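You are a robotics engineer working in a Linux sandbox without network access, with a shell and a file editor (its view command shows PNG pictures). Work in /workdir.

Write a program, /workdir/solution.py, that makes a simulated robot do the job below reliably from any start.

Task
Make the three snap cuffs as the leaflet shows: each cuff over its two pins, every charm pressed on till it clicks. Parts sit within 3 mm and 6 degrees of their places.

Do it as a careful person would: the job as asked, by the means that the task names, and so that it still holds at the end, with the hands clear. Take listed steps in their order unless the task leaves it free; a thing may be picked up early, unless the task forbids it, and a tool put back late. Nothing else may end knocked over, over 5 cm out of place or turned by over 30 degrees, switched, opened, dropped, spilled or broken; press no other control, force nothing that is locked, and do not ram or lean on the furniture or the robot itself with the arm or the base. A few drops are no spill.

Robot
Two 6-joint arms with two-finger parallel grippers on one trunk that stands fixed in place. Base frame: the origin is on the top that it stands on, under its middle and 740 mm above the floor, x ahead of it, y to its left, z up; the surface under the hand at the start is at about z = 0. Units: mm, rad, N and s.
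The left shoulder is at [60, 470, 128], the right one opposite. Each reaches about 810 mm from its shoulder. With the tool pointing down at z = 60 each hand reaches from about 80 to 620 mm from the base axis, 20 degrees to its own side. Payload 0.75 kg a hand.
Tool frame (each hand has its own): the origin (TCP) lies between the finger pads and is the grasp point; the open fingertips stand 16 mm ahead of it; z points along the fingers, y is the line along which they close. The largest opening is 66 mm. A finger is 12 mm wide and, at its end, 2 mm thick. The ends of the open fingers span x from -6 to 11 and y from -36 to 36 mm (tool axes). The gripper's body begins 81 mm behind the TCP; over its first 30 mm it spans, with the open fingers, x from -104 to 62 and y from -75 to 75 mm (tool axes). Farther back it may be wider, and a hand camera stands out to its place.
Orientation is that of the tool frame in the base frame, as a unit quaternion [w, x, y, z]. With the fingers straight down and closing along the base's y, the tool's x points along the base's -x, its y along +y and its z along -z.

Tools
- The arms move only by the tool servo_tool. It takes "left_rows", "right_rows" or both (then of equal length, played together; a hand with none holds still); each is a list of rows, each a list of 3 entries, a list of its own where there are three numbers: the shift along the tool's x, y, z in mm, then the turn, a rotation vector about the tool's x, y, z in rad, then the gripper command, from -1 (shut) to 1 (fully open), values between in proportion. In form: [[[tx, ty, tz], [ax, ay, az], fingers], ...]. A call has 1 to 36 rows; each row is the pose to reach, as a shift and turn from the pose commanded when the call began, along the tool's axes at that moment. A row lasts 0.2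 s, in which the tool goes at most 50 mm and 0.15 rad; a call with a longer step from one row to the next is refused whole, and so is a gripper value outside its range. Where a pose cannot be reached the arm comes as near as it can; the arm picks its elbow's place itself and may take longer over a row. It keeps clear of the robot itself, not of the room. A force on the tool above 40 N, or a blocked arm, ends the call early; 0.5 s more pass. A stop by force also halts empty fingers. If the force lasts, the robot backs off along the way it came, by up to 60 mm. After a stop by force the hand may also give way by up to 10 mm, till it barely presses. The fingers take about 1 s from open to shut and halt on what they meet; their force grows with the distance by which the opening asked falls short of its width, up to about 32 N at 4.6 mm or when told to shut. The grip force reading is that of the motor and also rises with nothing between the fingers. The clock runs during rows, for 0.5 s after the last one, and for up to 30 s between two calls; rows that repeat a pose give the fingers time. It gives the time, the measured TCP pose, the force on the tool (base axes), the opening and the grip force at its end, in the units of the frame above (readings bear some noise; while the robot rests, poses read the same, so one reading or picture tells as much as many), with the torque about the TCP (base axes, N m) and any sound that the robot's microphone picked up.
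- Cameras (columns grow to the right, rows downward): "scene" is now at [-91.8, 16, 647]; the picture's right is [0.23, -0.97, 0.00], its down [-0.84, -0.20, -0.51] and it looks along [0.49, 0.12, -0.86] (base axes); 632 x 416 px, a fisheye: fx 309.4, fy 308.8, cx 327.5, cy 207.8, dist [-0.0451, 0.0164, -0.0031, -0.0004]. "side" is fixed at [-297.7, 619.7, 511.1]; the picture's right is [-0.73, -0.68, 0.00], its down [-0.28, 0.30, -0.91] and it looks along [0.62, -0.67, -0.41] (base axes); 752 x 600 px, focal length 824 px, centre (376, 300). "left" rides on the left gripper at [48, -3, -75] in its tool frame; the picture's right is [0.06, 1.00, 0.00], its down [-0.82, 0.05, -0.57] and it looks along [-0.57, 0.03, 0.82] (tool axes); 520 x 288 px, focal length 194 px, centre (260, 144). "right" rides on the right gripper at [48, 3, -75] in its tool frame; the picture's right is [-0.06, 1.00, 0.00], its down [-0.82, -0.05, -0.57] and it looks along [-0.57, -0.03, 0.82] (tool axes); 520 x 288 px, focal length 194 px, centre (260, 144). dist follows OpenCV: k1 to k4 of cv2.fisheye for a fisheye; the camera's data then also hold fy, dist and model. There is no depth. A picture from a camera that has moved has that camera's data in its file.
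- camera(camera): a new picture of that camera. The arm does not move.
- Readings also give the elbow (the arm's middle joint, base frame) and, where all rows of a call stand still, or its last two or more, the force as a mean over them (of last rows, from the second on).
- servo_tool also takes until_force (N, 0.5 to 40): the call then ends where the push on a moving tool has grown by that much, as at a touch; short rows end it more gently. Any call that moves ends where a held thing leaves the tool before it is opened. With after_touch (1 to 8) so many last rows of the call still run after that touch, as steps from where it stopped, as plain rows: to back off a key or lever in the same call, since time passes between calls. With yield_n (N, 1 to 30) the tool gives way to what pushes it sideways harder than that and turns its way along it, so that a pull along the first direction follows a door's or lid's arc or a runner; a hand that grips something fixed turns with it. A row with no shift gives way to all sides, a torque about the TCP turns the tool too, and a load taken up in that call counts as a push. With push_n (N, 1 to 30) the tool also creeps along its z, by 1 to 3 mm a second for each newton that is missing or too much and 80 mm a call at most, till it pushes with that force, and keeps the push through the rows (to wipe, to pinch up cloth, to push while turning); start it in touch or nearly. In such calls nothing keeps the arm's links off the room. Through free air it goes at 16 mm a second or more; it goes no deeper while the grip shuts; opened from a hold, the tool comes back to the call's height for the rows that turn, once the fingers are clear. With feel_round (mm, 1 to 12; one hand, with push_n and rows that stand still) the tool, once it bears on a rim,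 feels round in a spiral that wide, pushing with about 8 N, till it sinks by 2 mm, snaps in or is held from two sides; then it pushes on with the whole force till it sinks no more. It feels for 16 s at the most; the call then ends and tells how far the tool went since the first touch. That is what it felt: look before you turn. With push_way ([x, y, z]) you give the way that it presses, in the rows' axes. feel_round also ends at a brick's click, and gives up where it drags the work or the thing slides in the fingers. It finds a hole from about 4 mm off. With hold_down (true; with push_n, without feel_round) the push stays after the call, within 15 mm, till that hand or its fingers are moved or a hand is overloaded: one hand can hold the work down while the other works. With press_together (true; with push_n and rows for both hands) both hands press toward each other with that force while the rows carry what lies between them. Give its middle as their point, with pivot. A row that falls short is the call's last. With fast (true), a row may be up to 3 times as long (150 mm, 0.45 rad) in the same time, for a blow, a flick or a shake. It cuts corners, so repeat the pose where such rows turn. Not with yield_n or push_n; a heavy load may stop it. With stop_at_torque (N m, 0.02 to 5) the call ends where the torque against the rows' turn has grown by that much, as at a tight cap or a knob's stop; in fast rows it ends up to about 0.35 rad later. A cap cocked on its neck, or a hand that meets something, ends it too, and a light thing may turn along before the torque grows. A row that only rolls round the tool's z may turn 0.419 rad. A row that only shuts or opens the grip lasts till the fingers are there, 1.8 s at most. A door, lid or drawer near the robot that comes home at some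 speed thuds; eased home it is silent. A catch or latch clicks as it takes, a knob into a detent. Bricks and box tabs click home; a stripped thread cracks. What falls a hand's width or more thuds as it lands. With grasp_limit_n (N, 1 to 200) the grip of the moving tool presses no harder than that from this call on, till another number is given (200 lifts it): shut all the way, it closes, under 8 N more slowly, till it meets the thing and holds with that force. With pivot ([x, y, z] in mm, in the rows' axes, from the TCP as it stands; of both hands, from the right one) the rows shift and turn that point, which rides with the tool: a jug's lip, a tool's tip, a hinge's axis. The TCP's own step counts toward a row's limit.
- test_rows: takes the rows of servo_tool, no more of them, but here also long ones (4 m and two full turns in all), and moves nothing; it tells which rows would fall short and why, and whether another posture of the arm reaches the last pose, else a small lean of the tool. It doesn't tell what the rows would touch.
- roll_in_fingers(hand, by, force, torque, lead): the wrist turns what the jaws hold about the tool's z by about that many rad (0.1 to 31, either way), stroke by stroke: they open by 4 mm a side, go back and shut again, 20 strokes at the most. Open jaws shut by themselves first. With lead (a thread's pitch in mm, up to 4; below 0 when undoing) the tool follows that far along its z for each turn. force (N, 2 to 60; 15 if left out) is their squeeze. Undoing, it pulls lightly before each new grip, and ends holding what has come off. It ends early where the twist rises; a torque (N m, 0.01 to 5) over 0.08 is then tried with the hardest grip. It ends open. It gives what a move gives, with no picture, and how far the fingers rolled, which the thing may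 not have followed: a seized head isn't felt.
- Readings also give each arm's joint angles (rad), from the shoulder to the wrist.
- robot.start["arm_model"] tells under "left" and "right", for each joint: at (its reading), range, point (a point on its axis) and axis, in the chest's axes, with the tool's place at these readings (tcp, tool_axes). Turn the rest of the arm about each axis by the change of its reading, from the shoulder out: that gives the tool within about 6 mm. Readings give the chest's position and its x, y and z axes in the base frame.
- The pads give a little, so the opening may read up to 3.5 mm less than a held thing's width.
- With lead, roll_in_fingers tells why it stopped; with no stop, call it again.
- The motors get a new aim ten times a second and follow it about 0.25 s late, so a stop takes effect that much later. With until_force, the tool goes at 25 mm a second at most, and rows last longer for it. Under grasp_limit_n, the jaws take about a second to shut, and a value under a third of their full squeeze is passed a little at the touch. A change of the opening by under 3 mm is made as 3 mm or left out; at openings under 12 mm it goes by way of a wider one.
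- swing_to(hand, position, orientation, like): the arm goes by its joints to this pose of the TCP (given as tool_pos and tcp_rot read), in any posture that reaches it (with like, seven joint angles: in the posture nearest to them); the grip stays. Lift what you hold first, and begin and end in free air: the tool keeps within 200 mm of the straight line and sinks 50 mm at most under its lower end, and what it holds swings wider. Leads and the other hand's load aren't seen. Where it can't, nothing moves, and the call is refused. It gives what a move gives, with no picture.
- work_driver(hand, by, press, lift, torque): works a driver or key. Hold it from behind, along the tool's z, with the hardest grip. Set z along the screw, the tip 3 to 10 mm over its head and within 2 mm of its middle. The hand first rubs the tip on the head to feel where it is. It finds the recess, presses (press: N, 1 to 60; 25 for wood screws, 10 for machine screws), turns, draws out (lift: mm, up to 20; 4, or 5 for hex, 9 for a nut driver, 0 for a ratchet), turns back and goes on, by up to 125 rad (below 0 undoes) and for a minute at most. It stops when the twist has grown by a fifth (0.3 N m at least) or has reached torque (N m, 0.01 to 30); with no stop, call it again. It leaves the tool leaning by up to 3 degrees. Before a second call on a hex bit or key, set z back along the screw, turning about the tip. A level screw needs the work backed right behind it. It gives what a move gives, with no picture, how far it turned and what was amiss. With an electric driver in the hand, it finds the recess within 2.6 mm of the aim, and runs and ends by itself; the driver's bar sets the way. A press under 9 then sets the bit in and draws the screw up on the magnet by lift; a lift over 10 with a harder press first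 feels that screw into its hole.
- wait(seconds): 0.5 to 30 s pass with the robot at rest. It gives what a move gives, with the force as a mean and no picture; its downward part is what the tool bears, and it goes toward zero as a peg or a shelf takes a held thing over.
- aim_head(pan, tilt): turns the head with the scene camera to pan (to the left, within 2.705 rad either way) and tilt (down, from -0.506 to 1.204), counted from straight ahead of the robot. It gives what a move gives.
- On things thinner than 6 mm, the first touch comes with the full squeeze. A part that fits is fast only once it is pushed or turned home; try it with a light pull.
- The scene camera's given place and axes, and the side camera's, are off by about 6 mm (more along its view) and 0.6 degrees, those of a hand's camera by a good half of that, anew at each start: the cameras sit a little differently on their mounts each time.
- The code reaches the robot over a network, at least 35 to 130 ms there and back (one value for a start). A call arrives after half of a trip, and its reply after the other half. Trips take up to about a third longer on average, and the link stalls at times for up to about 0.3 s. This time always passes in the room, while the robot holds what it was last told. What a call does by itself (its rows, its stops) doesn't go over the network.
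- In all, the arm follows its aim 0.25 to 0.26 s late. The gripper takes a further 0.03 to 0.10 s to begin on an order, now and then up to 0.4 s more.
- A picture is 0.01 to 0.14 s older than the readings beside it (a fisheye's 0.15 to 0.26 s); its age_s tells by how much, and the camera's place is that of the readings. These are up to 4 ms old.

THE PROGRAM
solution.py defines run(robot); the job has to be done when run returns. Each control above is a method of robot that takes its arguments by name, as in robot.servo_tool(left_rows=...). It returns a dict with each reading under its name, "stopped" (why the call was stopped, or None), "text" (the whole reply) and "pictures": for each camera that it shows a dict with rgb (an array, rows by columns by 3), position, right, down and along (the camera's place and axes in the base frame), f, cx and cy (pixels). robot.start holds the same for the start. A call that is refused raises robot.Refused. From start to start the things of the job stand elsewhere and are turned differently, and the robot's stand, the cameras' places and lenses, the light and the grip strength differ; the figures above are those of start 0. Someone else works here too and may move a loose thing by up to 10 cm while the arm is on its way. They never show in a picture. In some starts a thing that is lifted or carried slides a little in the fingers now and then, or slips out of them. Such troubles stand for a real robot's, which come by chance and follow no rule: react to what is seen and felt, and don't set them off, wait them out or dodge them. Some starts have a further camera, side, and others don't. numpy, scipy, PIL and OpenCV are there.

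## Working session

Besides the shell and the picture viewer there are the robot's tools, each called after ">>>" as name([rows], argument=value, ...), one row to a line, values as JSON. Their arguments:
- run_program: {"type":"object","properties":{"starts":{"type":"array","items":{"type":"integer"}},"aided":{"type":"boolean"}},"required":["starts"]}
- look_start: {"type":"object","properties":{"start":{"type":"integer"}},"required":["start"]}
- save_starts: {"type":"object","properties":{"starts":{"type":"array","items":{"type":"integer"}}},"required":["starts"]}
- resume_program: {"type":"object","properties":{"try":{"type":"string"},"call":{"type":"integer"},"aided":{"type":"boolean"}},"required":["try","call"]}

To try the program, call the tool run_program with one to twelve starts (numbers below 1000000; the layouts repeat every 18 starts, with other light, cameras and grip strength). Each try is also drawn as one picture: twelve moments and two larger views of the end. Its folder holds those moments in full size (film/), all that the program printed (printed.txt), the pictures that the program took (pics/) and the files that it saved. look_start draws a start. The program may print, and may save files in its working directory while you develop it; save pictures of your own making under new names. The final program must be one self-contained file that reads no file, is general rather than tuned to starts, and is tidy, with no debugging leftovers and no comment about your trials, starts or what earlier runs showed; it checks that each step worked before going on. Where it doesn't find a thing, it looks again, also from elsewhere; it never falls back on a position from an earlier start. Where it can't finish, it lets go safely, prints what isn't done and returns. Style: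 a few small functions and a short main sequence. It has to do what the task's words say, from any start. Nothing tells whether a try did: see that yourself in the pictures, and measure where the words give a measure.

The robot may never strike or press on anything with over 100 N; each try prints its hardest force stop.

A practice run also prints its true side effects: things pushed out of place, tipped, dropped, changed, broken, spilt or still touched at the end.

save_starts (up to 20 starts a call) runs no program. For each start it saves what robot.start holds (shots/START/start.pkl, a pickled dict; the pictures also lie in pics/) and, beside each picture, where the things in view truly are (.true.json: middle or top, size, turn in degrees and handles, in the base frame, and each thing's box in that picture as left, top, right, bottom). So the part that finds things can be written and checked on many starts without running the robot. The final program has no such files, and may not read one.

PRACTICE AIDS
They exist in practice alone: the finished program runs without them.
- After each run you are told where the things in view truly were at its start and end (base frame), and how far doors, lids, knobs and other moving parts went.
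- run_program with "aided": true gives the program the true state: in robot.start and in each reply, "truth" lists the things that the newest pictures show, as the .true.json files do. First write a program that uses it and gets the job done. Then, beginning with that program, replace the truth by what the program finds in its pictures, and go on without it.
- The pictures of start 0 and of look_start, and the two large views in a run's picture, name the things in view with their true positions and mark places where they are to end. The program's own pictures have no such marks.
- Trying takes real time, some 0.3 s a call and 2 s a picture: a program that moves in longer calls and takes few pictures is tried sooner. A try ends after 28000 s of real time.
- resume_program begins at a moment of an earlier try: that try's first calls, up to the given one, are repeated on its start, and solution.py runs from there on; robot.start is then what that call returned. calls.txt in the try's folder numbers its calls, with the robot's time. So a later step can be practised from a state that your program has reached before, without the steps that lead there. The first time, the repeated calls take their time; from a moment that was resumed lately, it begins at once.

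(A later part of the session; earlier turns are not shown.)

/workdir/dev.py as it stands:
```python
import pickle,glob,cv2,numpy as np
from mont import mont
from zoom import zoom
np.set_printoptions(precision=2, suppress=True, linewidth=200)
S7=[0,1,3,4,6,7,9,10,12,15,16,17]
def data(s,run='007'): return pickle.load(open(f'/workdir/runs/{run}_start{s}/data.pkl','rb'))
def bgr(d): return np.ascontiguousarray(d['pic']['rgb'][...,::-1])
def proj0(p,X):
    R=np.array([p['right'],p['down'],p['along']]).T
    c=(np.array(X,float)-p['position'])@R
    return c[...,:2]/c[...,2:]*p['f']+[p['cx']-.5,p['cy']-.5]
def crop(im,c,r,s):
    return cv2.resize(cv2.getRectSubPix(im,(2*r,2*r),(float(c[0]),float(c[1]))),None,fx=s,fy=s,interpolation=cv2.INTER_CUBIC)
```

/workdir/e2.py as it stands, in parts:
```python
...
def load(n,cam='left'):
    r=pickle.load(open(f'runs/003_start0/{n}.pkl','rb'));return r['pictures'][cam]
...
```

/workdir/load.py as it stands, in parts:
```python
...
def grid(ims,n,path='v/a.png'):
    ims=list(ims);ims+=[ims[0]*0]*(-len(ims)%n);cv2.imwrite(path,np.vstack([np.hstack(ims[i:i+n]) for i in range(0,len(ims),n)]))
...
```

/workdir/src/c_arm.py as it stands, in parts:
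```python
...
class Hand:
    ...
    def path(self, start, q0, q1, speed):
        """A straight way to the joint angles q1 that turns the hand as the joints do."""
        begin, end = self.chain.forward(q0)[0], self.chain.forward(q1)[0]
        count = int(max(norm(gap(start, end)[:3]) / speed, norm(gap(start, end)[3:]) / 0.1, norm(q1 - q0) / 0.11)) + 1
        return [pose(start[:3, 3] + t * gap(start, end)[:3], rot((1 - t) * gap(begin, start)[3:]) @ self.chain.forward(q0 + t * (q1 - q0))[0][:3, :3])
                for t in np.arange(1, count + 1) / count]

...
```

```bash
cd /workdir; ls; cat load.py; wc -l src/*.py; grep -n "def \|^class " src/[a-i]_*.py
```

```text
__pycache__
cal7.pkl
cal7b.pkl
charms7.pkl
dev.py
ds.py
e1.py
e2.py
e3.py
e4.py
e5.py
e6.py
e7.py
e8.py
e9.py
ed.py
edge.pkl
edge2.pkl
good_037.py
jig7.pkl
jig7b.pkl
lib0.py
load.py
mk
mkcharms.py
mkset.py
mkt.py
mont.py
mount.pkl
mounts7.pkl
pics
pk.py
replay.py
runs
set2.pkl
shots
solution.py
src
src_037
src_old1
src_old2
src_old3
start0
sum.sh
t.py
tr.sh
v
vis.py
zoom.py
import glob,pickle,time
for f in sorted(glob.glob('/workdir/src/[a-i]_*.py')): exec(compile(open(f).read(),f,'exec'))
from dev import S7,data,bgr,mont,zoom,crop
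np.set_printoptions(precision=2, suppress=True, linewidth=200)
def got(path):
    k=pickle.load(open(path,'rb'))
    for a,b in k.items():
        if isinstance(b,dict) and 'camera' in b: k[a]=View(b['picture'],b['camera']);k[a].free=b['free'].astype('f4')
    return k
def draw(v,Xs,s=2,box=(0,0,520,250)):
    im=cv2.resize(v.picture['rgb'][box[1]:box[3],box[0]:box[2],::-1],None,fx=s,fy=s,interpolation=cv2.INTER_CUBIC)
    for X,col in zip(Xs,[(0,0,255),(255,0,0),(0,200,0),(0,255,255)]*9):
        uv=v.project(X[:,0] if X.ndim==3 else X)
        for u in uv[sample(v.free,uv)>.5]: cv2.circle(im,tuple(((u-box[:2]+.5)*s).astype(int)),1,col,-1)
    return im
def charms7():
    out=pickle.load(open('/workdir/charms7.pkl','rb'))
    for k in out:
        b=k['v'];k['v']=View(b['picture'],b['camera']);k['v'].free=b['free'].astype('f4')
    return out
from PIL import Image
class Run:
    def __init__(s,name):
        s.dir='/workdir/runs/'+name;s.d=pickle.load(open(s.dir+'/log.pkl','rb'));s.looks={l['n']:l for l in s.d['looks']};s.jig=s.d['jig']
        s.files=sorted(f for f in glob.glob(s.dir+'/pics/*.png') if ('left' in f or 'right' in f) and '/000_' not in f)
        s.files.sort(key=lambda f:int(f.split('/')[-1].split('_')[0]));s.order={l['n']:i for i,l in enumerate(s.d['looks'])}
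    def v(s,n):
        l=s.looks[n];v=View(dict(l['pic'],rgb=np.array(Image.open(s.files[s.order[n]]).convert('RGB'))),l['camera'])
        v.free=np.unpackbits(l['free'])[:v.free.size].reshape(v.free.shape).astype('f4');v.n=n;v.pose=l['pose'];v.truth=l['truth'];return v
def TT(x,y,z,yaw=0): return pose([x,y,z],rot(np.radians(yaw)*UP))
def around(v,p,Xs=(),r=40,s=4,tag=''):
    u=v.project(np.array([p],float))[0].round().astype(int);x0,y0=np.clip(u[0]-r,0,520-2*r),np.clip(u[1]-r,0,288-2*r)
    im=draw(v,Xs,s,(x0,y0,x0+2*r,y0+2*r));cv2.putText(im,'%s %s'%(getattr(v,'n',''),tag),(3,14),0,.5,(0,255,255),1);return im
def grid(ims,n,path='v/a.png'):
    ims=list(ims);ims+=[ims[0]*0]*(-len(ims)%n);cv2.imwrite(path,np.vstack([np.hstack(ims[i:i+n]) for i in range(0,len(ims),n)]))
import re
def parseT(t):
    m=re.search(r'T\((\S+) (\S+) (\S+) y(\S+) t',t);return TT(*map(float,m.groups()))
def trace(R): return open(R.dir+'/trace.txt').read().split('\n')
def inserts(R):
    out=[];held=None
    for l in trace(R):
        w=l.split()
        if len(w)>3 and w[2]=='insert' and w[3] in 'LR': held=parseT(l)[:3,3];col=w[-2];idx=int(w[-1])
        if len(w)>3 and w[2]=='rings' and held is not None: out.append((R.v(int(w[4][1:])),held,parseT(l),col,idx));held=None
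    return out
   67 src/a_base.py
  224 src/b_vision.py
  235 src/c_arm.py
   65 src/d_calibrate.py
   97 src/dbg.py
  132 src/e_charmvision.py
  146 src/f_table.py
   77 src/g_cuffs.py
  305 src/h_charms.py
   58 src/i_main.py
   14 src/x1.py
   15 src/x10.py
   29 src/x11.py
   12 src/x2.py
   10 src/x3.py
   27 src/x4.py
   47 src/x5.py
   57 src/x6.py
   13 src/x7.py
   22 src/x8.py
   12 src/x9.py
 1664 total
src/a_base.py:17:def rot(v):
src/a_base.py:21:def rotvec(R):
src/a_base.py:25:def unit(v):
src/a_base.py:29:def wrapped(angle):
src/a_base.py:33:def pose(p=(0, 0, 0), R=np.eye(3)):
src/a_base.py:39:def nudge(x):
src/a_base.py:43:def apply(T, X):
src/a_base.py:47:def shifted(T, d):
src/a_base.py:51:def gap(A, B):
src/a_base.py:56:def heading(T):
src/a_base.py:60:def downward(yaw, lean=0.0):
src/b_vision.py:5:def sample(image, uv):
src/b_vision.py:11:def toned(colours):
src/b_vision.py:17:def camera_pose(picture):
src/b_vision.py:21:class View:
src/b_vision.py:24:    def __init__(self, picture, camera):
src/b_vision.py:31:    def project(self, X):
src/b_vision.py:39:    def at_height(self, point, z):
src/b_vision.py:44:    def hide(self, X):
src/b_vision.py:48:    def contrast(self, uv, normal, tint, width=1.5):
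src/b_vision.py:51:    def edginess(self, uv, normal):
src/b_vision.py:57:    def edges(self, uv, normal, tint, reach):
src/b_vision.py:68:def line(a, b, count):
src/b_vision.py:74:def rectangle(x, half_x, half_y, z, step):
src/b_vision.py:79:def circle(x, radius, z, count):
src/b_vision.py:84:def normals(uv):
src/b_vision.py:88:def fit(outline, measure, sigma, reaches, x=None):
src/b_vision.py:105:def locate(view, model, guess, sigma, search, halo=0.01):
src/b_vision.py:111:    def outline(x):
src/b_vision.py:129:def tinted(*parts):
src/b_vision.py:147:def sockets(colour):
src/b_vision.py:152:def seat(jig, colour):
src/b_vision.py:157:def jig_model():
src/b_vision.py:162:def box(u, v, half_u, half_v):
src/b_vision.py:166:class Map:
src/b_vision.py:169:    def __init__(self, view, z):
src/b_vision.py:174:    def distance(self, point):
src/b_vision.py:177:    def match(self, cues, turns, size=140):
src/b_vision.py:191:    def find_jig(self):
src/b_vision.py:195:    def find_cuff(self, colour):
src/b_vision.py:196:        def near_socket(u, v):
src/b_vision.py:206:    def find_leaflet(self, jig):
src/b_vision.py:212:    def blobs(self, least):
src/b_vision.py:220:    def clutter(self):
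src/c_arm.py:9:class Trouble(Exception):
src/c_arm.py:13:class Unreachable(Trouble):
src/c_arm.py:17:class Ungrippable(Trouble):
src/c_arm.py:21:class Chain:
src/c_arm.py:28:    def __init__(self, start, side):
src/c_arm.py:37:    def forward(self, q, errors=None):
src/c_arm.py:49:    def wrist(self, T):
src/c_arm.py:52:    def solve(self, goal, errors=None):
src/c_arm.py:67:class Hand:
src/c_arm.py:70:    def __init__(self, robot, side, table):
src/c_arm.py:79:    def read(self, name):
src/c_arm.py:82:    def joints(self):
src/c_arm.py:85:    def read_pose(self):
src/c_arm.py:89:    def remainder(self):
src/c_arm.py:92:    def pose(self):
src/c_arm.py:95:    def bearing(self, point):
src/c_arm.py:100:    def look(self):
src/c_arm.py:107:    def friction(self, q):
src/c_arm.py:112:    def rows(self, aims):
src/c_arm.py:116:    def listen(self, reply):
src/c_arm.py:120:    def send(self, aims):
src/c_arm.py:131:    def path(self, start, q0, q1, speed):
src/c_arm.py:138:    def joints_for(self, goal):
src/c_arm.py:144:    def move(self, *goals, speed=35, touching=False):
src/c_arm.py:165:    def settle(self, goal, within=0.6, level=1.5, turn=0.02):
src/c_arm.py:175:    def descend(self, goal, speed=5):
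src/c_arm.py:179:    def press(self, most, give):
src/c_arm.py:190:    def grip(self, width):
src/c_arm.py:195:    def lift(self, height, speed=15):
src/c_arm.py:198:    def fits(self, goal):
src/c_arm.py:205:    def in_reach(self, goals):
src/c_arm.py:218:    def travel(self, *goals, height=55):
src/c_arm.py:229:    def park(self):
src/d_calibrate.py:5:def calibrate_camera(hand):
src/d_calibrate.py:14:    def outline(x):
src/d_calibrate.py:18:    def each(uv, normal):
src/d_calibrate.py:21:    def score(x):
src/d_calibrate.py:25:    def measure(uv, normal, reach):
src/d_calibrate.py:36:def learn(hand, jig, seen, information):
src/d_calibrate.py:42:    def misses(x):
src/d_calibrate.py:48:def calibrate(hand, jig):
src/e_charmvision.py:12:def facing(point, axis):
src/e_charmvision.py:17:def lying(eye):
src/e_charmvision.py:22:def standing(eye):
src/e_charmvision.py:34:def spot(view, point, reach, shapes=lying, least=0.58, step=1.0):
src/e_charmvision.py:45:def spot_standing(view, point, reach, expected, step=1.0):
src/e_charmvision.py:47:    def busy(T):
src/e_charmvision.py:51:    def coloured(T):
src/e_charmvision.py:60:def fit_rim(views, points, sigma_z, sigma_tilt=0.5):
src/e_charmvision.py:68:    def outline(x):
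src/e_charmvision.py:72:    def attempt(axis, tint):
src/e_charmvision.py:73:        def measure(uv, normal, reach):
src/e_charmvision.py:89:def patch(view, T, z, *radii):
src/e_charmvision.py:95:def has_hole(views, T):
src/e_charmvision.py:101:def looks(view, T):
src/e_charmvision.py:111:def colour_of(views, T):
src/e_charmvision.py:118:def crowding(views, places):
src/e_charmvision.py:130:def finger_places(point, yaw):
src/f_table.py:8:class Charm:
src/f_table.py:11:    def __init__(self, frame, colour=None, views=(), tone=np.zeros(3), doubt=0):
src/f_table.py:14:    def unlikeness(self, colour):
src/f_table.py:23:class Table:
src/f_table.py:26:    def __init__(self, robot):
src/f_table.py:32:    def survey(self, pan=0.0):
src/f_table.py:58:    def sweep(self):
src/f_table.py:76:    def in_bounds(self, point):
src/f_table.py:82:    def is_free(self, point):
src/f_table.py:90:    def is_new(self, point):
src/f_table.py:94:    def on_jig(self, points, margin):
src/f_table.py:97:    def height(self, points):
src/f_table.py:103:    def sidestep(self, point):
src/f_table.py:108:    def clear(self, body, margin=0):
src/f_table.py:116:    def bare_places(self, hand):
src/f_table.py:128:    def approach(self, point, leans, poses, cost=lambda hand, yaw, lean: 0, hands=None):
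src/f_table.py:141:    def take(self, hand, goals):
src/g_cuffs.py:5:def find_rings(view, colour, guess, sigma, search, places=None):
src/g_cuffs.py:11:def ends(T):
src/g_cuffs.py:15:def reach_cuff(table, colour, by_ring):
src/g_cuffs.py:29:def pick_cuff(table, colour, by_ring):
src/g_cuffs.py:46:def lower_cuff(hand, colour, held, goal):
src/g_cuffs.py:62:def lay_cuff(table, colour):
src/h_charms.py:9:def measure_charm(table, hand, R, view, point):
src/h_charms.py:30:def inspect(table, point, reach=22):
src/h_charms.py:51:def level_lean(axis):
src/h_charms.py:56:def grasp_pose(frame, R):
src/h_charms.py:61:def close_on(hand, frame, R):
src/h_charms.py:80:def push_aside(table, hand, goal):
src/h_charms.py:93:def topple(table, charm):
src/h_charms.py:103:def pick(table, charm, cost=lambda hand, lean: 0):
src/h_charms.py:107:    def trouble(hand, yaw, lean):
src/h_charms.py:128:def holding(hand):
src/h_charms.py:133:def set_down(hand, held, wall, R, width=30):
src/h_charms.py:142:def stage(table, hand, held, leans=()):
src/h_charms.py:146:        def poses(R):
src/h_charms.py:162:def quarter_turn(hand, held, R, height):
src/h_charms.py:164:    def wall():
src/h_charms.py:173:def turn_over(table, charm):
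src/h_charms.py:196:def candidates(table, colour):
src/h_charms.py:212:def face_up(table, charm):
src/h_charms.py:223:def fetch(table, colour):
src/h_charms.py:233:def insert(table, hand, held, colour, index):
src/h_charms.py:237:    def over(R, height):
src/h_charms.py:257:def push_home(table, charm):
src/h_charms.py:274:def set_charm(table, colour, index):
src/h_charms.py:300:def clear_jig(table):
src/i_main.py:5:def prepare(table):
src/i_main.py:14:def let_go(table):
src/i_main.py:26:def persist(table, step, *arguments):
src/i_main.py:42:def place_cuff(table, colour):
src/i_main.py:47:def run(robot):
```

```bash
cd /workdir; cat src/a_base.py src/b_vision.py src/f_table.py
```

```text
"""Make three snap cuffs: lay each cuff over its pins on the jig, then press its charms on in the leaflet's order.

The head camera gives a rough map of the table. Each hand learns its arm's errors from the jig, and
measures every cuff, charm and socket with its own camera just before it touches them.
"""
import contextlib
import itertools

import cv2
import numpy as np
from numpy.linalg import inv, norm
from scipy.optimize import least_squares
from scipy.spatial.transform import Rotation

# ---------------------------------------------------------------- geometry (mm, rad)

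def rot(v):
    return Rotation.from_rotvec(v).as_matrix()


def rotvec(R):
    return Rotation.from_matrix(R[:3, :3]).as_rotvec()


def unit(v):
    return np.asarray(v, float) / (norm(v, axis=-1, keepdims=True) + 1e-12)


def wrapped(angle):
    return (angle + np.pi) % (2 * np.pi) - np.pi


def pose(p=(0, 0, 0), R=np.eye(3)):
    T = np.eye(4)
    T[:3, :3], T[:3, 3] = R[:3, :3], p
    return T


def nudge(x):
    return pose(x[:3], rot(x[3:6]))


def apply(T, X):
    return np.asarray(X, float) @ T[:3, :3].T + T[:3, 3]


def shifted(T, d):
    return pose(T[:3, 3] + d, T)


def gap(A, B):
    """Shift and turn from pose A to pose B, in base axes."""
    return np.r_[B[:3, 3] - A[:3, 3], rotvec(B[:3, :3] @ A[:3, :3].T)]


def heading(T):
    return np.arctan2(T[1, 0], T[0, 0])


def downward(yaw, lean=0.0):
    """Fingers down, turned by yaw about the vertical and leaning toward the camera's side (degrees)."""
    return rot([0, 0, np.radians(yaw)]) @ rot([0, np.radians(lean), 0]) @ np.diag([-1.0, 1, -1])


UP = np.array([0, 0, 1.0])
TIP = pose([3, 0, 16])
JOINTS = [0, 1, 3, 4, 5, 6]


# ---------------------------------------------------------------- pictures and outline fitting

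def sample(image, uv):
    flat = uv.reshape(-1, uv.shape[-2], 2).astype("f4")
    values = cv2.remap(image, flat, None, cv2.INTER_LINEAR, borderMode=cv2.BORDER_REPLICATE)
    return values.reshape(uv.shape[:-1] + image.shape[2:])


def toned(colours):
    """Log colours in which shadows count for less."""
    light = colours.mean(-1, keepdims=True)
    return 0.6 * light + 1.5 * (colours - light)


def camera_pose(picture):
    return pose(picture["position"], np.transpose([picture[k] for k in ("right", "down", "along")]))


class View:
    """A picture as logs of red, green, blue and their maximum, the camera's pose, and the part that the fingers leave free."""

    def __init__(self, picture, camera):
        self.picture, self.camera = picture, camera
        self.image = np.log(np.dstack([picture["rgb"], picture["rgb"].max(-1)]).astype("f4") + 25)
        self.free = np.pad(np.ones(np.subtract(self.image.shape[:2], 6), "f4"), 3)
        down, right = np.gradient(self.image[..., :3], axis=(0, 1))
        self.grain = cv2.GaussianBlur(np.stack([right * right, right * down, down * down], -1).sum(2), (0, 0), 0.7)

    def project(self, X):
        p, c = self.picture, apply(inv(self.camera), X)
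        uv = c[..., :2] / np.maximum(c[..., 2:], 1)
        if "dist" in p:
            angle = np.arctan(norm(uv, axis=-1, keepdims=True))
            uv = unit(uv) * angle * (1 + sum(k * angle ** (2 * i + 2) for i, k in enumerate(p["dist"])))
        return uv * [p["f"], p.get("fy", p["f"])] + [p["cx"] - 0.5, p["cy"] - 0.5]

    def at_height(self, point, z):
        """Where the line of sight to a point has this height."""
        eye = self.camera[:3, 3]
        return eye + (point - eye) * (eye[2] - z) / (eye[2] - point[2])

    def hide(self, X):
        cv2.fillPoly(self.free, [self.project(X).round().astype("i4")], 0)
        cv2.polylines(self.free, [self.project(X).round().astype("i4")], True, 0, 7)

    def contrast(self, uv, normal, tint, width=1.5):
        return ((sample(self.image, uv - width * normal) - sample(self.image, uv + width * normal)) * tint).sum(-1)

    def edginess(self, uv, normal):
        """How clearly an edge of any kind runs across each normal, up to 1."""
        grain, (x, y) = sample(self.grain, uv), normal.T
        across, along = (np.sqrt(abs((grain * np.c_[a * a, 2 * a * b, b * b]).sum(-1))) for a, b in ((x, y), (y, -x)))
        return np.tanh((across - 1.5 * along) / 0.06) * sample(self.free, uv)

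    def edges(self, uv, normal, tint, reach):
        """Offset of the nearest strong fall of each tint along each normal, and its weight."""
        s = np.arange(-reach - 1.5, reach + 1.6, 0.5)
        profile = (sample(self.image, uv[:, None] + s[:, None] * normal[:, None]) * tint[:, None]).sum(-1)
        fall, s = np.maximum(profile[:, :-3] - profile[:, 3:], 0), s[:-3] + 0.75
        best = np.argmax(fall * np.exp(-0.5 * (s / (1.2 * reach)) ** 2), 1)
        peak = fall[np.arange(len(best)), best]
        w = np.maximum(fall - 0.6 * peak[:, None], 0) * (abs(s - s[best, None]) < 2.1) + 1e-9
        return w @ s / w.sum(1), np.minimum(peak / 0.1, 1) * (sample(self.free, uv) > 0.99)


def line(a, b, count):
    """Edge points, each with a second point just ahead of it; the inside lies to their right."""
    points = np.linspace(a, b, 2 * count + 1)[1::2]
    return np.stack([points, points + 0.1 * unit(np.subtract(b, a))], 1)


def rectangle(x, half_x, half_y, z, step):
    corners = np.array([[x - half_x, half_y, z], [x + half_x, half_y, z], [x + half_x, -half_y, z], [x - half_x, -half_y, z]])
    return np.concatenate([line(a, b, max(4, int(norm(b - a) / step))) for a, b in zip(corners, np.roll(corners, -1, 0))])


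def circle(x, radius, z, count):
    a = -(np.arange(count)[:, None] + [0, 0.01]) * 2 * np.pi / count
    return np.stack([x + radius * np.cos(a), radius * np.sin(a), z + 0 * a], -1)


def normals(uv):
    return unit(uv[:, 1] - uv[:, 0])[:, ::-1] * [1, -1]


def fit(outline, measure, sigma, reaches, x=None):
    """Robustly fit the parameters of outline(x) to edges; gives x, its information and the misses."""
    sigma = np.asarray(sigma, float)
    x, prior = np.zeros(len(sigma)) if x is None else x, np.diag(sigma ** -2)
    for reach in reaches:
        uv = outline(x)
        normal = normals(uv)
        offset, weight = measure(uv[:, 0], normal, reach)
        J = np.stack([((outline(x + e) - uv)[:, 0] * normal).sum(1) / e.sum() for e in np.diag(sigma / 1000)], 1)
        step = np.zeros(len(x))
        for _ in range(6):
            weighted = J.T * 4 * weight / (1 + ((offset - J @ step) / max(0.5, reach / 4)) ** 2)
            step = np.linalg.solve(weighted @ J + prior, weighted @ offset - prior @ x)
        x = x + step
    return x, weighted @ J, (abs(offset - J @ step) < 0.8) & (weight > 0.4)


def locate(view, model, guess, sigma, search, halo=0.01):
    """Pose of a model (edge points, tints) near a guess, its information, and the share of edges that agree."""
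    points, tint = model
    ahead = apply(inv(view.camera) @ guess, points)[:, 0, 2] > 40
    points, tint = points[ahead], tint[ahead]

    def outline(x):
        uv = view.project(apply(guess @ nudge(x), points))
        return uv + x[6] * normals(uv)[:, None]

    uv, sigma = outline(np.zeros(7)), np.r_[sigma, halo]
    normal, middle, best = normals(uv), view.project(guess[:3, 3]), []
    steps = np.arange(-search, search + 1, 2.0)
    shifts = np.stack(np.meshgrid(steps, steps), -1).reshape(-1, 1, 2)
    for turn, scale in itertools.product(*(((-0.06, -0.03, 0, 0.03, 0.06),) * 2 if search > 16 else ((0,), (0,)))):
        moved = (uv[:, 0] - middle) @ rot(turn * UP)[:2, :2] * (1 + scale) + middle + shifts
        score = (np.clip(view.contrast(moved, normal, tint, 2), -0.2, 0.2) * sample(view.free, moved)).sum(1)
        best.append((score.max(), moved[score.argmax()]))
    found = max(best, key=lambda b: b[0])[1]
    x = fit(outline, lambda p, n, _: (((found - p) * n).sum(1), 0.02 * sample(view.free, found)), sigma, (20, 20))[0]
    x, information, agree = fit(outline, lambda p, n, r: view.edges(p, n, tint, r), sigma, (6, 4, 3, 2, 2), x)
    return guess @ nudge(x), information[:6, :6], agree.sum() / max(sample(view.free, outline(x)[:, 0]).sum(), 20)


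def tinted(*parts):
    return np.concatenate([p for p, _ in parts]), np.concatenate([np.tile(t, (len(p), 1)) for p, t in parts])


# ---------------------------------------------------------------- the things

CUFFS = {"brown": (46, ("teal", "yellow", "teal")),
         "black": (0, ("red", "white", "white", "red")),
         "beige": (-46, ("purple", "green", "purple"))}
WOOD, PALE, COOL = (1.3, 0.3, -0.9, 0), (0.4, 0.7, 0.4, 0), (-1, 0, 1, 0)
DARK, BRIGHT = (-0.33, -0.33, -0.33, 0), (0, 0, 0, 1)
RING_TINT = {"brown": (-0.5, 0, 1, 0), "black": BRIGHT, "beige": (-1.3, -0.3, 1.4, 0)}
LEATHER = {"brown": (-0.1, -0.45, -0.65), "black": (-0.8, -0.8, -0.7), "beige": (0.7, 0.52, 0.2)}
FINGER = np.concatenate([line([7.9, 7.9, -14], [5.3, 2.6, -1.4], 10), line([3.5, 0, 0], [-3.3, 0, 0], 5),
                         line([-5.3, 0.15, -1.5], [-15.5, 3.06, -30], 14)])
FINGER_SHADOW = np.array([[-26, 6, -60], [-4.8, 0, 0], [5, 0, 0], [5, 2, 0], [13.8, 19.7, -42], [13.8, 80, -42], [-43, 80, -60], [-43, 6, -60]])


def sockets(colour):
    count = len(CUFFS[colour][1])
    return 34 * (np.arange(count) - (count - 1) / 2)


def seat(jig, colour):
    """Pose of a cuff on its pins; a cuff's frame has x along it and its origin under its middle."""
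    return jig @ pose([CUFFS[colour][0], 0, 20], rot(UP * np.pi / 2))


def jig_model():
    ridges = [(rectangle(x, 9, 104, 20, 8), PALE) for x, _ in CUFFS.values()]
    return tinted((rectangle(0, 70, 115, 12, 4), WOOD), *ridges)


def box(u, v, half_u, half_v):
    return np.clip(0.5 - np.maximum(abs(u) - half_u, abs(v) - half_v) / 2, 0, 1)


class Map:
    """The table from above, in cells of 2 mm, with colours relative to the bare table."""

    def __init__(self, view, z):
        self.x, self.y = np.mgrid[-60:640:2, -560:400:2]
        image = sample(view.image, view.project(np.stack([self.x, self.y, z + 0 * self.x], -1)))[..., :3]
        self.image = image - np.median(image[70:260], (0, 1))

    def distance(self, point):
        return np.hypot(self.x - point[0], self.y - point[1])

    def match(self, cues, turns, size=140):
        """Best place for a set of cues, each a map of likeness and a template that it should fill."""
        x, y = np.mgrid[-size:size + 1:2, -size:size + 1:2]
        best = []
        for a in np.radians(turns):
            score = 1
            for likeness, template in cues:
                kernel = template(x * np.cos(a) + y * np.sin(a), y * np.cos(a) - x * np.sin(a)).astype("f4")
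                kernel /= kernel[kernel > 0].sum()
                score = score * cv2.filter2D(likeness.astype("f4"), -1, kernel, borderType=cv2.BORDER_CONSTANT).clip(0)
            best.append((score.max(), self.x.flat[score.argmax()], self.y.flat[score.argmax()], a))
        score, x, y, a = max(best)
        return pose([x, y, 0], rot(a * UP)), score ** (1 / len(cues))

    def find_jig(self):
        wood = np.clip((self.image[..., 0] - self.image[..., 2]) / 0.35, 0, 1)
        return self.match([(wood, lambda u, v: 3 * box(u, v, 70, 115) - 2 * box(u, v, 84, 129))], np.arange(-30, 31, 1.5))

    def find_cuff(self, colour):
        def near_socket(u, v):
            return np.hypot(abs(u[..., None] - sockets(colour)).min(-1), v)

        miss = self.image - LEATHER[colour]
        light = miss.mean(-1)
        leather = np.exp(-(light / 0.6) ** 2 - (norm(miss - light[..., None], axis=-1) / 0.25) ** 2)
        metal = np.clip(1.3 - (self.image[..., 0] - self.image[..., 2]) / 0.3, 0, 1) * np.clip(1.5 + self.image[..., 2] / 0.3, 0, 1)
        return self.match([(leather, lambda u, v: 1.4 * box(u, v, 100, 9) * (near_socket(u, v) > 12) - 0.4 * box(u, v, 112, 20) * (near_socket(u, v) > 12)),
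                           (metal, lambda u, v: 1.15 * (near_socket(u, v) < 8) - 0.15 * box(u, v, 100, 8))], np.arange(-90, 90, 2.5))

    def find_leaflet(self, jig):
        """The leaflet's foot edge; its x points into the leaflet."""
        light = cv2.GaussianBlur(self.image.mean(-1), (0, 0), 1)
        rise = np.clip((np.roll(light, -2, 0) - np.roll(light, 2, 0)) / 0.25, -1, 1) * (self.x > jig[0, 3] + 90)
        return self.match([(rise, lambda u, v: box(u, v, 2, 205))], np.arange(-24, 25, 1.0), 210)

    def blobs(self, least):
        """Places, colours and scores of the patches of a charm's size that differ from all that is around them."""
        core, around = (cv2.GaussianBlur(toned(self.image), (0, 0), blur) for blur in (1.8, 1))
        steps = circle(0, 8, 0, 12)[:, 0, :2].round().astype(int)
        score = np.sort([norm(core - np.roll(around, step, (0, 1)), axis=-1) for step in steps], 0)[:4].mean(0)
        peak = (score == cv2.dilate(score, np.ones((11, 11)))) & (score > least)
        return np.c_[self.x[peak], self.y[peak], np.full(peak.sum(), 12.0)], cv2.GaussianBlur(self.image, (0, 0), 1.5)[peak], score[peak]

    def clutter(self):
        """How far the surroundings of each cell are from bare table."""
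        tones = cv2.GaussianBlur(toned(self.image), (0, 0), 1.5)
        edges = norm(np.concatenate(np.gradient(tones, axis=(0, 1)), -1), axis=-1)
        return cv2.dilate(edges + 0.05 * norm(tones, axis=-1), cv2.getStructuringElement(cv2.MORPH_ELLIPSE, (35, 35)))


# ---------------------------------------------------------------- the table

LEANS = (0, -12, -24, 15, 30, -36, 39, -46)


class Charm:
    """A charm, or a patch of the scene that may be one."""

    def __init__(self, frame, colour=None, views=(), tone=np.zeros(3), doubt=0):
        self.frame, self.point, self.colour, self.views, self.tone, self.doubt = frame, frame[:3, 3], colour, views, tone, doubt

    def unlikeness(self, colour):
        if self.colour is not None:
            return -9 if self.colour == colour else 0 if self.colour in ("upside down", "on edge") else 9
        hue = self.tone - self.tone.mean()
        if colour == "white":
            return self.doubt + norm(hue) - 0.5 * self.tone.mean()
        return self.doubt + norm(np.cross(hue, unit(HUES[colour]))) - hue @ unit(HUES[colour])


class Table:
    """What has been seen on the table, and the two hands that work on it."""

    def __init__(self, robot):
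        self.robot, self.jig, self.leaflet, self.scene = robot, None, None, None
        self.hands = [Hand(robot, side, self) for side in ("right", "left")]
        self.cuffs, self.laid, self.charms, self.blanks, self.socket = {}, [], [], [], np.zeros(3)
        self.variety, self.dice = 0, np.random.default_rng(0)

    def survey(self, pan=0.0):
        """Picture the whole table with both arms out of the way, and list what may be charms."""
        for hand in self.hands:
            hand.park()
        self.robot.aim_head(pan=pan, tilt=1.05)
        self.robot.wait(seconds=0.5)
        picture = self.robot.camera(camera="scene")["pictures"]["scene"]
        self.scene = View(picture, camera_pose(picture))
        top = Map(self.scene, 10)
        jig, score = top.find_jig()
        if self.jig is None:
            if score < 0.6:
                raise Trouble("the jig was not found")
            self.jig, self.leaflet = jig, Map(self.scene, 0).find_leaflet(jig)[0]
        for colour in CUFFS:
            cuff, score = (seat(self.jig, colour), 1) if colour in self.laid else Map(self.scene, 21).find_cuff(colour)
            self.cuffs.pop(colour, None)
            if score > 0.4:
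                self.cuffs[colour] = pose([*cuff[:2, 3], 20 if colour in self.laid else 16], cuff)
        self.charms, tabs = [], apply(self.jig, [[0, 126, 12], [0, -126, 12]])
        for point, tone, score in zip(*top.blobs(0.28)):
            on_cuff = self.scene.at_height(point, 32)
            if self.is_free(point) and self.is_free(on_cuff) and all(norm((point - blank)[:2]) > 6 for blank in self.blanks):
                doubt = 2 * max(0.42 - score, 0) + 0.4 * (norm(tabs - point, axis=1).min() < 12 or bool(self.laid) and self.on_jig(point, 10))
                self.charms.append(Charm(pose(point), tone=tone, doubt=doubt))

    def sweep(self):
        """Search the table piece by piece with the hands' cameras; yields each piece with a view that shows it."""
        pieces = np.array([[x, y, RIM] for y in range(-490, 200, 40) for x in range(20, 600, 40) if self.in_bounds([x, y, 0])])
        while len(pieces):
            distances = norm(pieces[:, None] - pieces, axis=-1)
            aim = np.argmax((distances < 130).sum(1))
            shown = distances[aim] == 0
            try:
                hand = self.approach(pieces[aim], LEANS, lambda R: [pose(pieces[aim], R) @ pose([0, 0, -120])])[0]
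                hand.grip(66)
                view = hand.look()
                corners = view.project(pieces[:, None] + circle(0, 30, 0, 8)[:, 0])
                shown |= (norm(pieces - view.camera[:3, 3], axis=1) < 280) & (sample(view.free, corners).min(1) > 0.5)
                yield from ((piece, view) for piece in pieces[shown])
            except Unreachable:
                pass
            pieces = pieces[~shown]

    def in_bounds(self, point):
        """Whether a point is on the open table, in reach."""
        into = apply(inv(self.leaflet), point)
        return (not (into[0] > -12 and abs(into[1]) < 240) and -20 < point[0] < 600 and -530 < point[1] < 200
                and norm(point[:2]) > 65 and norm(np.subtract(point[:2], [60, -470])) > 100)

    def is_free(self, point):
        """Whether a loose charm can lie at the point: in bounds, and on no socket but the one in hand."""
        for colour, cuff in self.cuffs.items():
            x, y, _ = apply(inv(cuff), point)
            if np.hypot(x - sockets(colour), y).min() < (11 if colour in self.laid else 20) and norm((point - self.socket)[:2]) > 12:
                return False
        return self.in_bounds(point)

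    def is_new(self, point):
        """Whether the point is free and belongs to no charm that has been measured already."""
        return self.is_free(point) and all(norm((point - charm.point)[:2]) > 14 for charm in self.charms if charm.colour)

    def on_jig(self, points, margin):
        return (abs(apply(inv(self.jig), points)[..., :2]) < np.add([70, 115], margin)).all(-1)

    def height(self, points):
        """Height of the jig and its cuffs under the points."""
        x, y = np.moveaxis(abs(apply(inv(self.jig), points)[..., :2]), -1, 0)
        ridge = (np.minimum(x, abs(x - 46)) < (14 if self.laid else 12)) & (y < 105)
        return np.where(ridge, 26 if self.laid else 20, 12 * self.on_jig(points, 1))

    def sidestep(self, point):
        """The small shift that centres fingertips at the point in a groove between the jig's ridges."""
        x, _, z = apply(inv(self.jig), point)
        return self.jig[:3, 0] * np.clip(np.copysign(23, x) - x, -3, 3) * (self.on_jig(point, [-32, -8]) and abs(x) > 8 and z < 22)

    def clear(self, body, margin=0):
        """Whether points of a hand's body are clear of all that stands on the table."""
        if self.jig is None:
            return True
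        into = apply(inv(self.leaflet), body)
        at_leaflet = (into[:, 0] > 0.2 * into[:, 2] - 15 - margin) & (abs(into[:, 1]) < 240)
        return (body[:, 2] > margin + 22 + 20 * self.on_jig(body, 25)).all() and not at_leaflet.any()

    def bare_places(self, hand):
        """Places with nothing around them, the handiest first."""
        top = Map(self.scene, 0)
        cost = 8000 * np.maximum(top.clutter() - 0.025, 0) + top.distance([230, 100 if hand.sign > 0 else -190])
        for point in [charm.point for charm in self.charms] + self.blanks:
            cost += 500 * (top.distance(point) < 50)
        while cost.min() < 400:
            place = np.array([top.x.flat[cost.argmin()], top.y.flat[cost.argmin()], 0.0])
            cost += 500 * (top.distance(place) < 30)
            if self.in_bounds(place):
                yield place

    def approach(self, point, leans, poses, cost=lambda hand, yaw, lean: 0, hands=None):
        """Take a hand to the first of poses(R), in the handiest orientation R that reaches them all."""
        options = []
        for hand, turn, lean in itertools.product(hands or self.hands, range(-135, 136, 15), leans):
            yaw = hand.bearing(point) + turn
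            stretch = max(norm(hand.chain.wrist(pose(point, downward(yaw, lean)))) - 550, 0)
            effort = abs(turn) / 250 + abs(lean) / 80 + 0.3 * hand.parked + norm(point - hand.chain.points[0]) / 500 + stretch / 50
            options.append((effort + cost(hand, yaw, lean) + self.variety * self.dice.random(), hand, yaw, lean))
        for _, hand, yaw, lean in sorted(options, key=lambda option: option[0]):
            if self.take(hand, poses(downward(yaw, lean))):
                return hand, yaw, lean
        raise Unreachable(f"no hand reaches {point.round()}")

    def take(self, hand, goals):
        """Take a hand to the first pose, with the other one out of the way, if it reaches them all."""
        if not all(hand.fits(goal) for goal in goals):
            return False
        self.hands[hand is self.hands[0]].park()
        return hand.travel(*goals)
```

```bash
cd /workdir; cat src/g_cuffs.py src/i_main.py; ls runs/041_start216 runs/041_start216/pics | grep -v "left\|right"; cat dev.py | head -40
```

```text
# ---------------------------------------------------------------- laying cuffs

def find_rings(view, colour, guess, sigma, search, places=None):
    """Pose of a cuff from its socket rings, and the share of their edges that agree."""
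    points = np.concatenate([circle(x, 9, 7, 28) for x in (sockets(colour) if places is None else places)])
    return locate(view, tinted((points, RING_TINT[colour])), guess, sigma, search, halo=1)[::2]


def ends(T):
    return T, T @ pose(R=rot(UP * np.pi))


def reach_cuff(table, colour, by_ring):
    """Take a hand over a cuff; gives the hand, its grasp, and the cuff's poses here and on the pins."""
    if colour not in table.cuffs:
        raise Trouble(f"the {colour} cuff was not found")
    options = itertools.product(table.hands[::-1], (0, -12, -24, 15), ends(table.cuffs[colour]), ends(seat(table.jig, colour)))
    for hand, lean, cuff, goal in options:
        grasp = pose([sockets(colour)[1], 0, 2.7], downward(90, lean)) if by_ring else pose(-2 * UP, downward(0, lean))
        hand.width = 32 if by_ring else 40
        outward = all(abs(wrapped(heading(T @ grasp) - np.radians(180 + hand.bearing(T[:3, 3])))) < 1.7 for T in (cuff, goal))
        if outward and hand.fits(goal @ grasp) and table.take(hand, [shifted(cuff @ grasp, UP * 55), cuff @ grasp]):
            return hand, grasp, cuff, goal
    raise Trouble(f"no hand reaches the {colour} cuff")


def pick_cuff(table, colour, by_ring):
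    """Grip a cuff across its middle or, where it lies awry, by a socket ring; gives the hand and its poses in it and on the pins."""
    hand, grasp, cuff, goal = reach_cuff(table, colour, by_ring)
    for height, search in ((25, 24), (12, 8)):
        cuff, share = find_rings(hand.look(), colour, cuff, [10, 10, 8, *((0.3, 0.12) if by_ring else (0.01, 0.02)), 0.06], search)
        aim = shifted(cuff @ grasp, UP * max(0, 0.5 - (cuff @ grasp)[2, 3]))
        if share < 0.65 or not hand.fits(aim):
            raise Ungrippable(f"the {colour} cuff is not where it was seen")
        hand.settle(shifted(aim, UP * height), 1.2)
    if not (hand.descend(aim) and (14 if by_ring else 19) < hand.grip(0) < 27):
        hand.grip(32 if by_ring else 40)
        raise Ungrippable(f"the {colour} cuff was not gripped")
    held = inv(hand.pose()) @ cuff
    hand.lift(45 - cuff[2, 3])
    return hand, held, goal


def lower_cuff(hand, colour, held, goal):
    """Line the held cuff up over its pins and lower it, feeling round for them if need be."""
    for x, y in ((0, 0), (0, 0), (1.3, 0), (-1.3, 0), (0, 1), (0, -1), (2.5, 0), (-2.5, 0), (1.3, 1), (-1.3, -1), (1.3, -1), (-1.3, 1)):
        hand.move(shifted(goal @ inv(held), UP * 16))
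        if hand.read("width") < 14:
            raise Trouble(f"the {colour} cuff slipped out")
        cuff, share = find_rings(hand.look(), colour, hand.pose() @ held, [4, 1, 2, 0.02, 0.05, 0.02], 10)
        held = inv(hand.pose()) @ cuff if share > 0.6 else held
        aim = goal @ pose([x, y, 0]) @ inv(held)
        hand.settle(shifted(aim, UP * 11), 0.4, turn=0.003)
        if hand.descend(shifted(aim, UP * 0.5), 2):
            hand.descend(shifted(aim, -UP), 2)
            break
    hand.move(hand.pose(), touching=True)


def lay_cuff(table, colour):
    try:
        hand, held, goal = pick_cuff(table, colour, False)
    except Ungrippable:
        hand, held, goal = pick_cuff(table, colour, True)
    beside = [shifted(goal @ inv(held), [x, 40 * hand.sign, 25]) for x in (-40, 0)]
    hand.move(beside[not hand.fits(beside[0])], speed=25)
    lower_cuff(hand, colour, held, goal)
    hand.grip(36)
    hand.lift(35)
    cuff, share = find_rings(hand.look(), colour, goal, [4, 4, 4, 0.01, 0.05, 0.04], 6)
    pins = [[-88, 0, 0], [88, 0, 0]]
    if share < 0.65 or (abs(apply(cuff, pins) - apply(goal, pins)) > [3, 3, 4.5]).any():
        raise Trouble(f"the {colour} cuff is not over its pins")
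    table.laid.append(colour)
    table.cuffs[colour] = seat(table.jig, colour)


# ---------------------------------------------------------------- the job

def prepare(table):
    if table.jig is None:
        table.survey()
    for hand in table.hands:
        table.hands[hand is table.hands[0]].park()
        if len(hand.sightings) < 3:
            calibrate(hand, table.jig)


def let_go(table):
    """Lower whatever a hand still holds until it rests, open, and take both hands out of the way."""
    for hand in table.hands:
        if hand.width == 0 and hand.read("width") > 10:
            for _ in range(30):
                if hand.pose()[2, 3] < 6 or hand.move(shifted(hand.pose(), -6 * UP), speed=3, touching=True)[2] < -4:
                    break
            hand.grip(hand.read("width") + 12)
            hand.lift(30)
        hand.park()


def persist(table, step, *arguments):
    """Do a step; after a mishap, let go, look at the table afresh and try again, less and less in the same way."""
    for attempt, pan in enumerate((0, 0, 0.25, -0.25, 0)):
        table.variety = 0.5 * max(attempt - 1, 0)
        try:
            if attempt:
                let_go(table)
                table.blanks.clear()
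                table.survey(pan)
            step(table, *arguments)
            return True
        except (Trouble, table.robot.Refused) as trouble:
            print(f"Trouble: {trouble}")
    return False


def place_cuff(table, colour):
    clear_jig(table)
    lay_cuff(table, colour)


def run(robot):
    table, undone = Table(robot), []
    ready = persist(table, prepare)
    for colour in sorted(CUFFS, key=lambda colour: norm(gap(table.jig, table.cuffs[colour])[:2]) if colour in table.cuffs else np.inf):
        if not (ready and persist(table, place_cuff, colour)):
            undone.append(f"the {colour} cuff")
    for colour, (_, names) in CUFFS.items():
        for index, name in enumerate(names):
            if not (colour in table.laid and persist(table, set_charm, colour, index)):
                undone.append(f"the {name} charm on the {colour} cuff")
    persist(table, let_go)
    print("Not done: " + ", ".join(undone) if undone else "All three cuffs are made.")
runs/041_start216:
calls.txt
film
film.png
log.pkl
pics
printed.txt
solution.py
trace.txt

runs/041_start216/pics:
000_scene.json
000_scene.png
000_side.json
000_side.png
008_scene.json
008_scene.png
175_scene.json
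175_scene.png
225_scene.json
225_scene.png
315_scene.json
315_scene.png
373_scene.json
373_scene.png
import pickle,glob,cv2,numpy as np
from mont import mont
from zoom import zoom
np.set_printoptions(precision=2, suppress=True, linewidth=200)
S7=[0,1,3,4,6,7,9,10,12,15,16,17]
def data(s,run='007'): return pickle.load(open(f'/workdir/runs/{run}_start{s}/data.pkl','rb'))
def bgr(d): return np.ascontiguousarray(d['pic']['rgb'][...,::-1])
def proj0(p,X):
    R=np.array([p['right'],p['down'],p['along']]).T
    c=(np.array(X,float)-p['position'])@R
    return c[...,:2]/c[...,2:]*p['f']+[p['cx']-.5,p['cy']-.5]
def crop(im,c,r,s):
    return cv2.resize(cv2.getRectSubPix(im,(2*r,2*r),(float(c[0]),float(c[1]))),None,fx=s,fy=s,interpolation=cv2.INTER_CUBIC)
```

```bash
cd /workdir; cat runs/041_start216/pics/008_scene.json; cat > t.py <<'E'
from load import *
import json
def scene(path):
    p=json.load(open(path[:-4]+'.json'))
    p={k:(np.array(v) if isinstance(v,list) else v) for k,v in p.items()}
    p['rgb']=np.array(Image.open(path).convert('RGB'))
    return p
if __name__=='__main__':
    ims=[]
    for s in (216,217,227):
        f=sorted(glob.glob(f'runs/041_start{s}/pics/*_scene.png'))[1]
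        ims.append(cv2.resize(cv2.imread(f),None,fx=1.5,fy=1.5))
    grid(ims,2)
E
python3 t.py; ls runs | sed 's/_start.*//' | uniq -c | tail -25
```

```text
{"position": [-90.7, 0.1, 646.3], "right": [0.0016, -1.0, 0.0], "down": [-0.8676, -0.0014, -0.4973], "along": [0.4973, 0.0008, -0.8676], "f": 309.4, "cx": 327.5, "cy": 207.8, "fy": 308.8, "dist": [-0.0451, 0.0164, -0.0031, -0.0004], "model": "fisheye", "age_s": 0.213}      1 017
      1 018
      1 019
      1 020
      1 021
      3 022
      6 023
      1 024
      1 025
      4 026
     12 027
      6 028
      5 029
     12 030
      2 031
      1 032
      1 033
     12 034
     12 035
     12 036
     12 037
      2 038
      1 039
      4 040
     12 041
```

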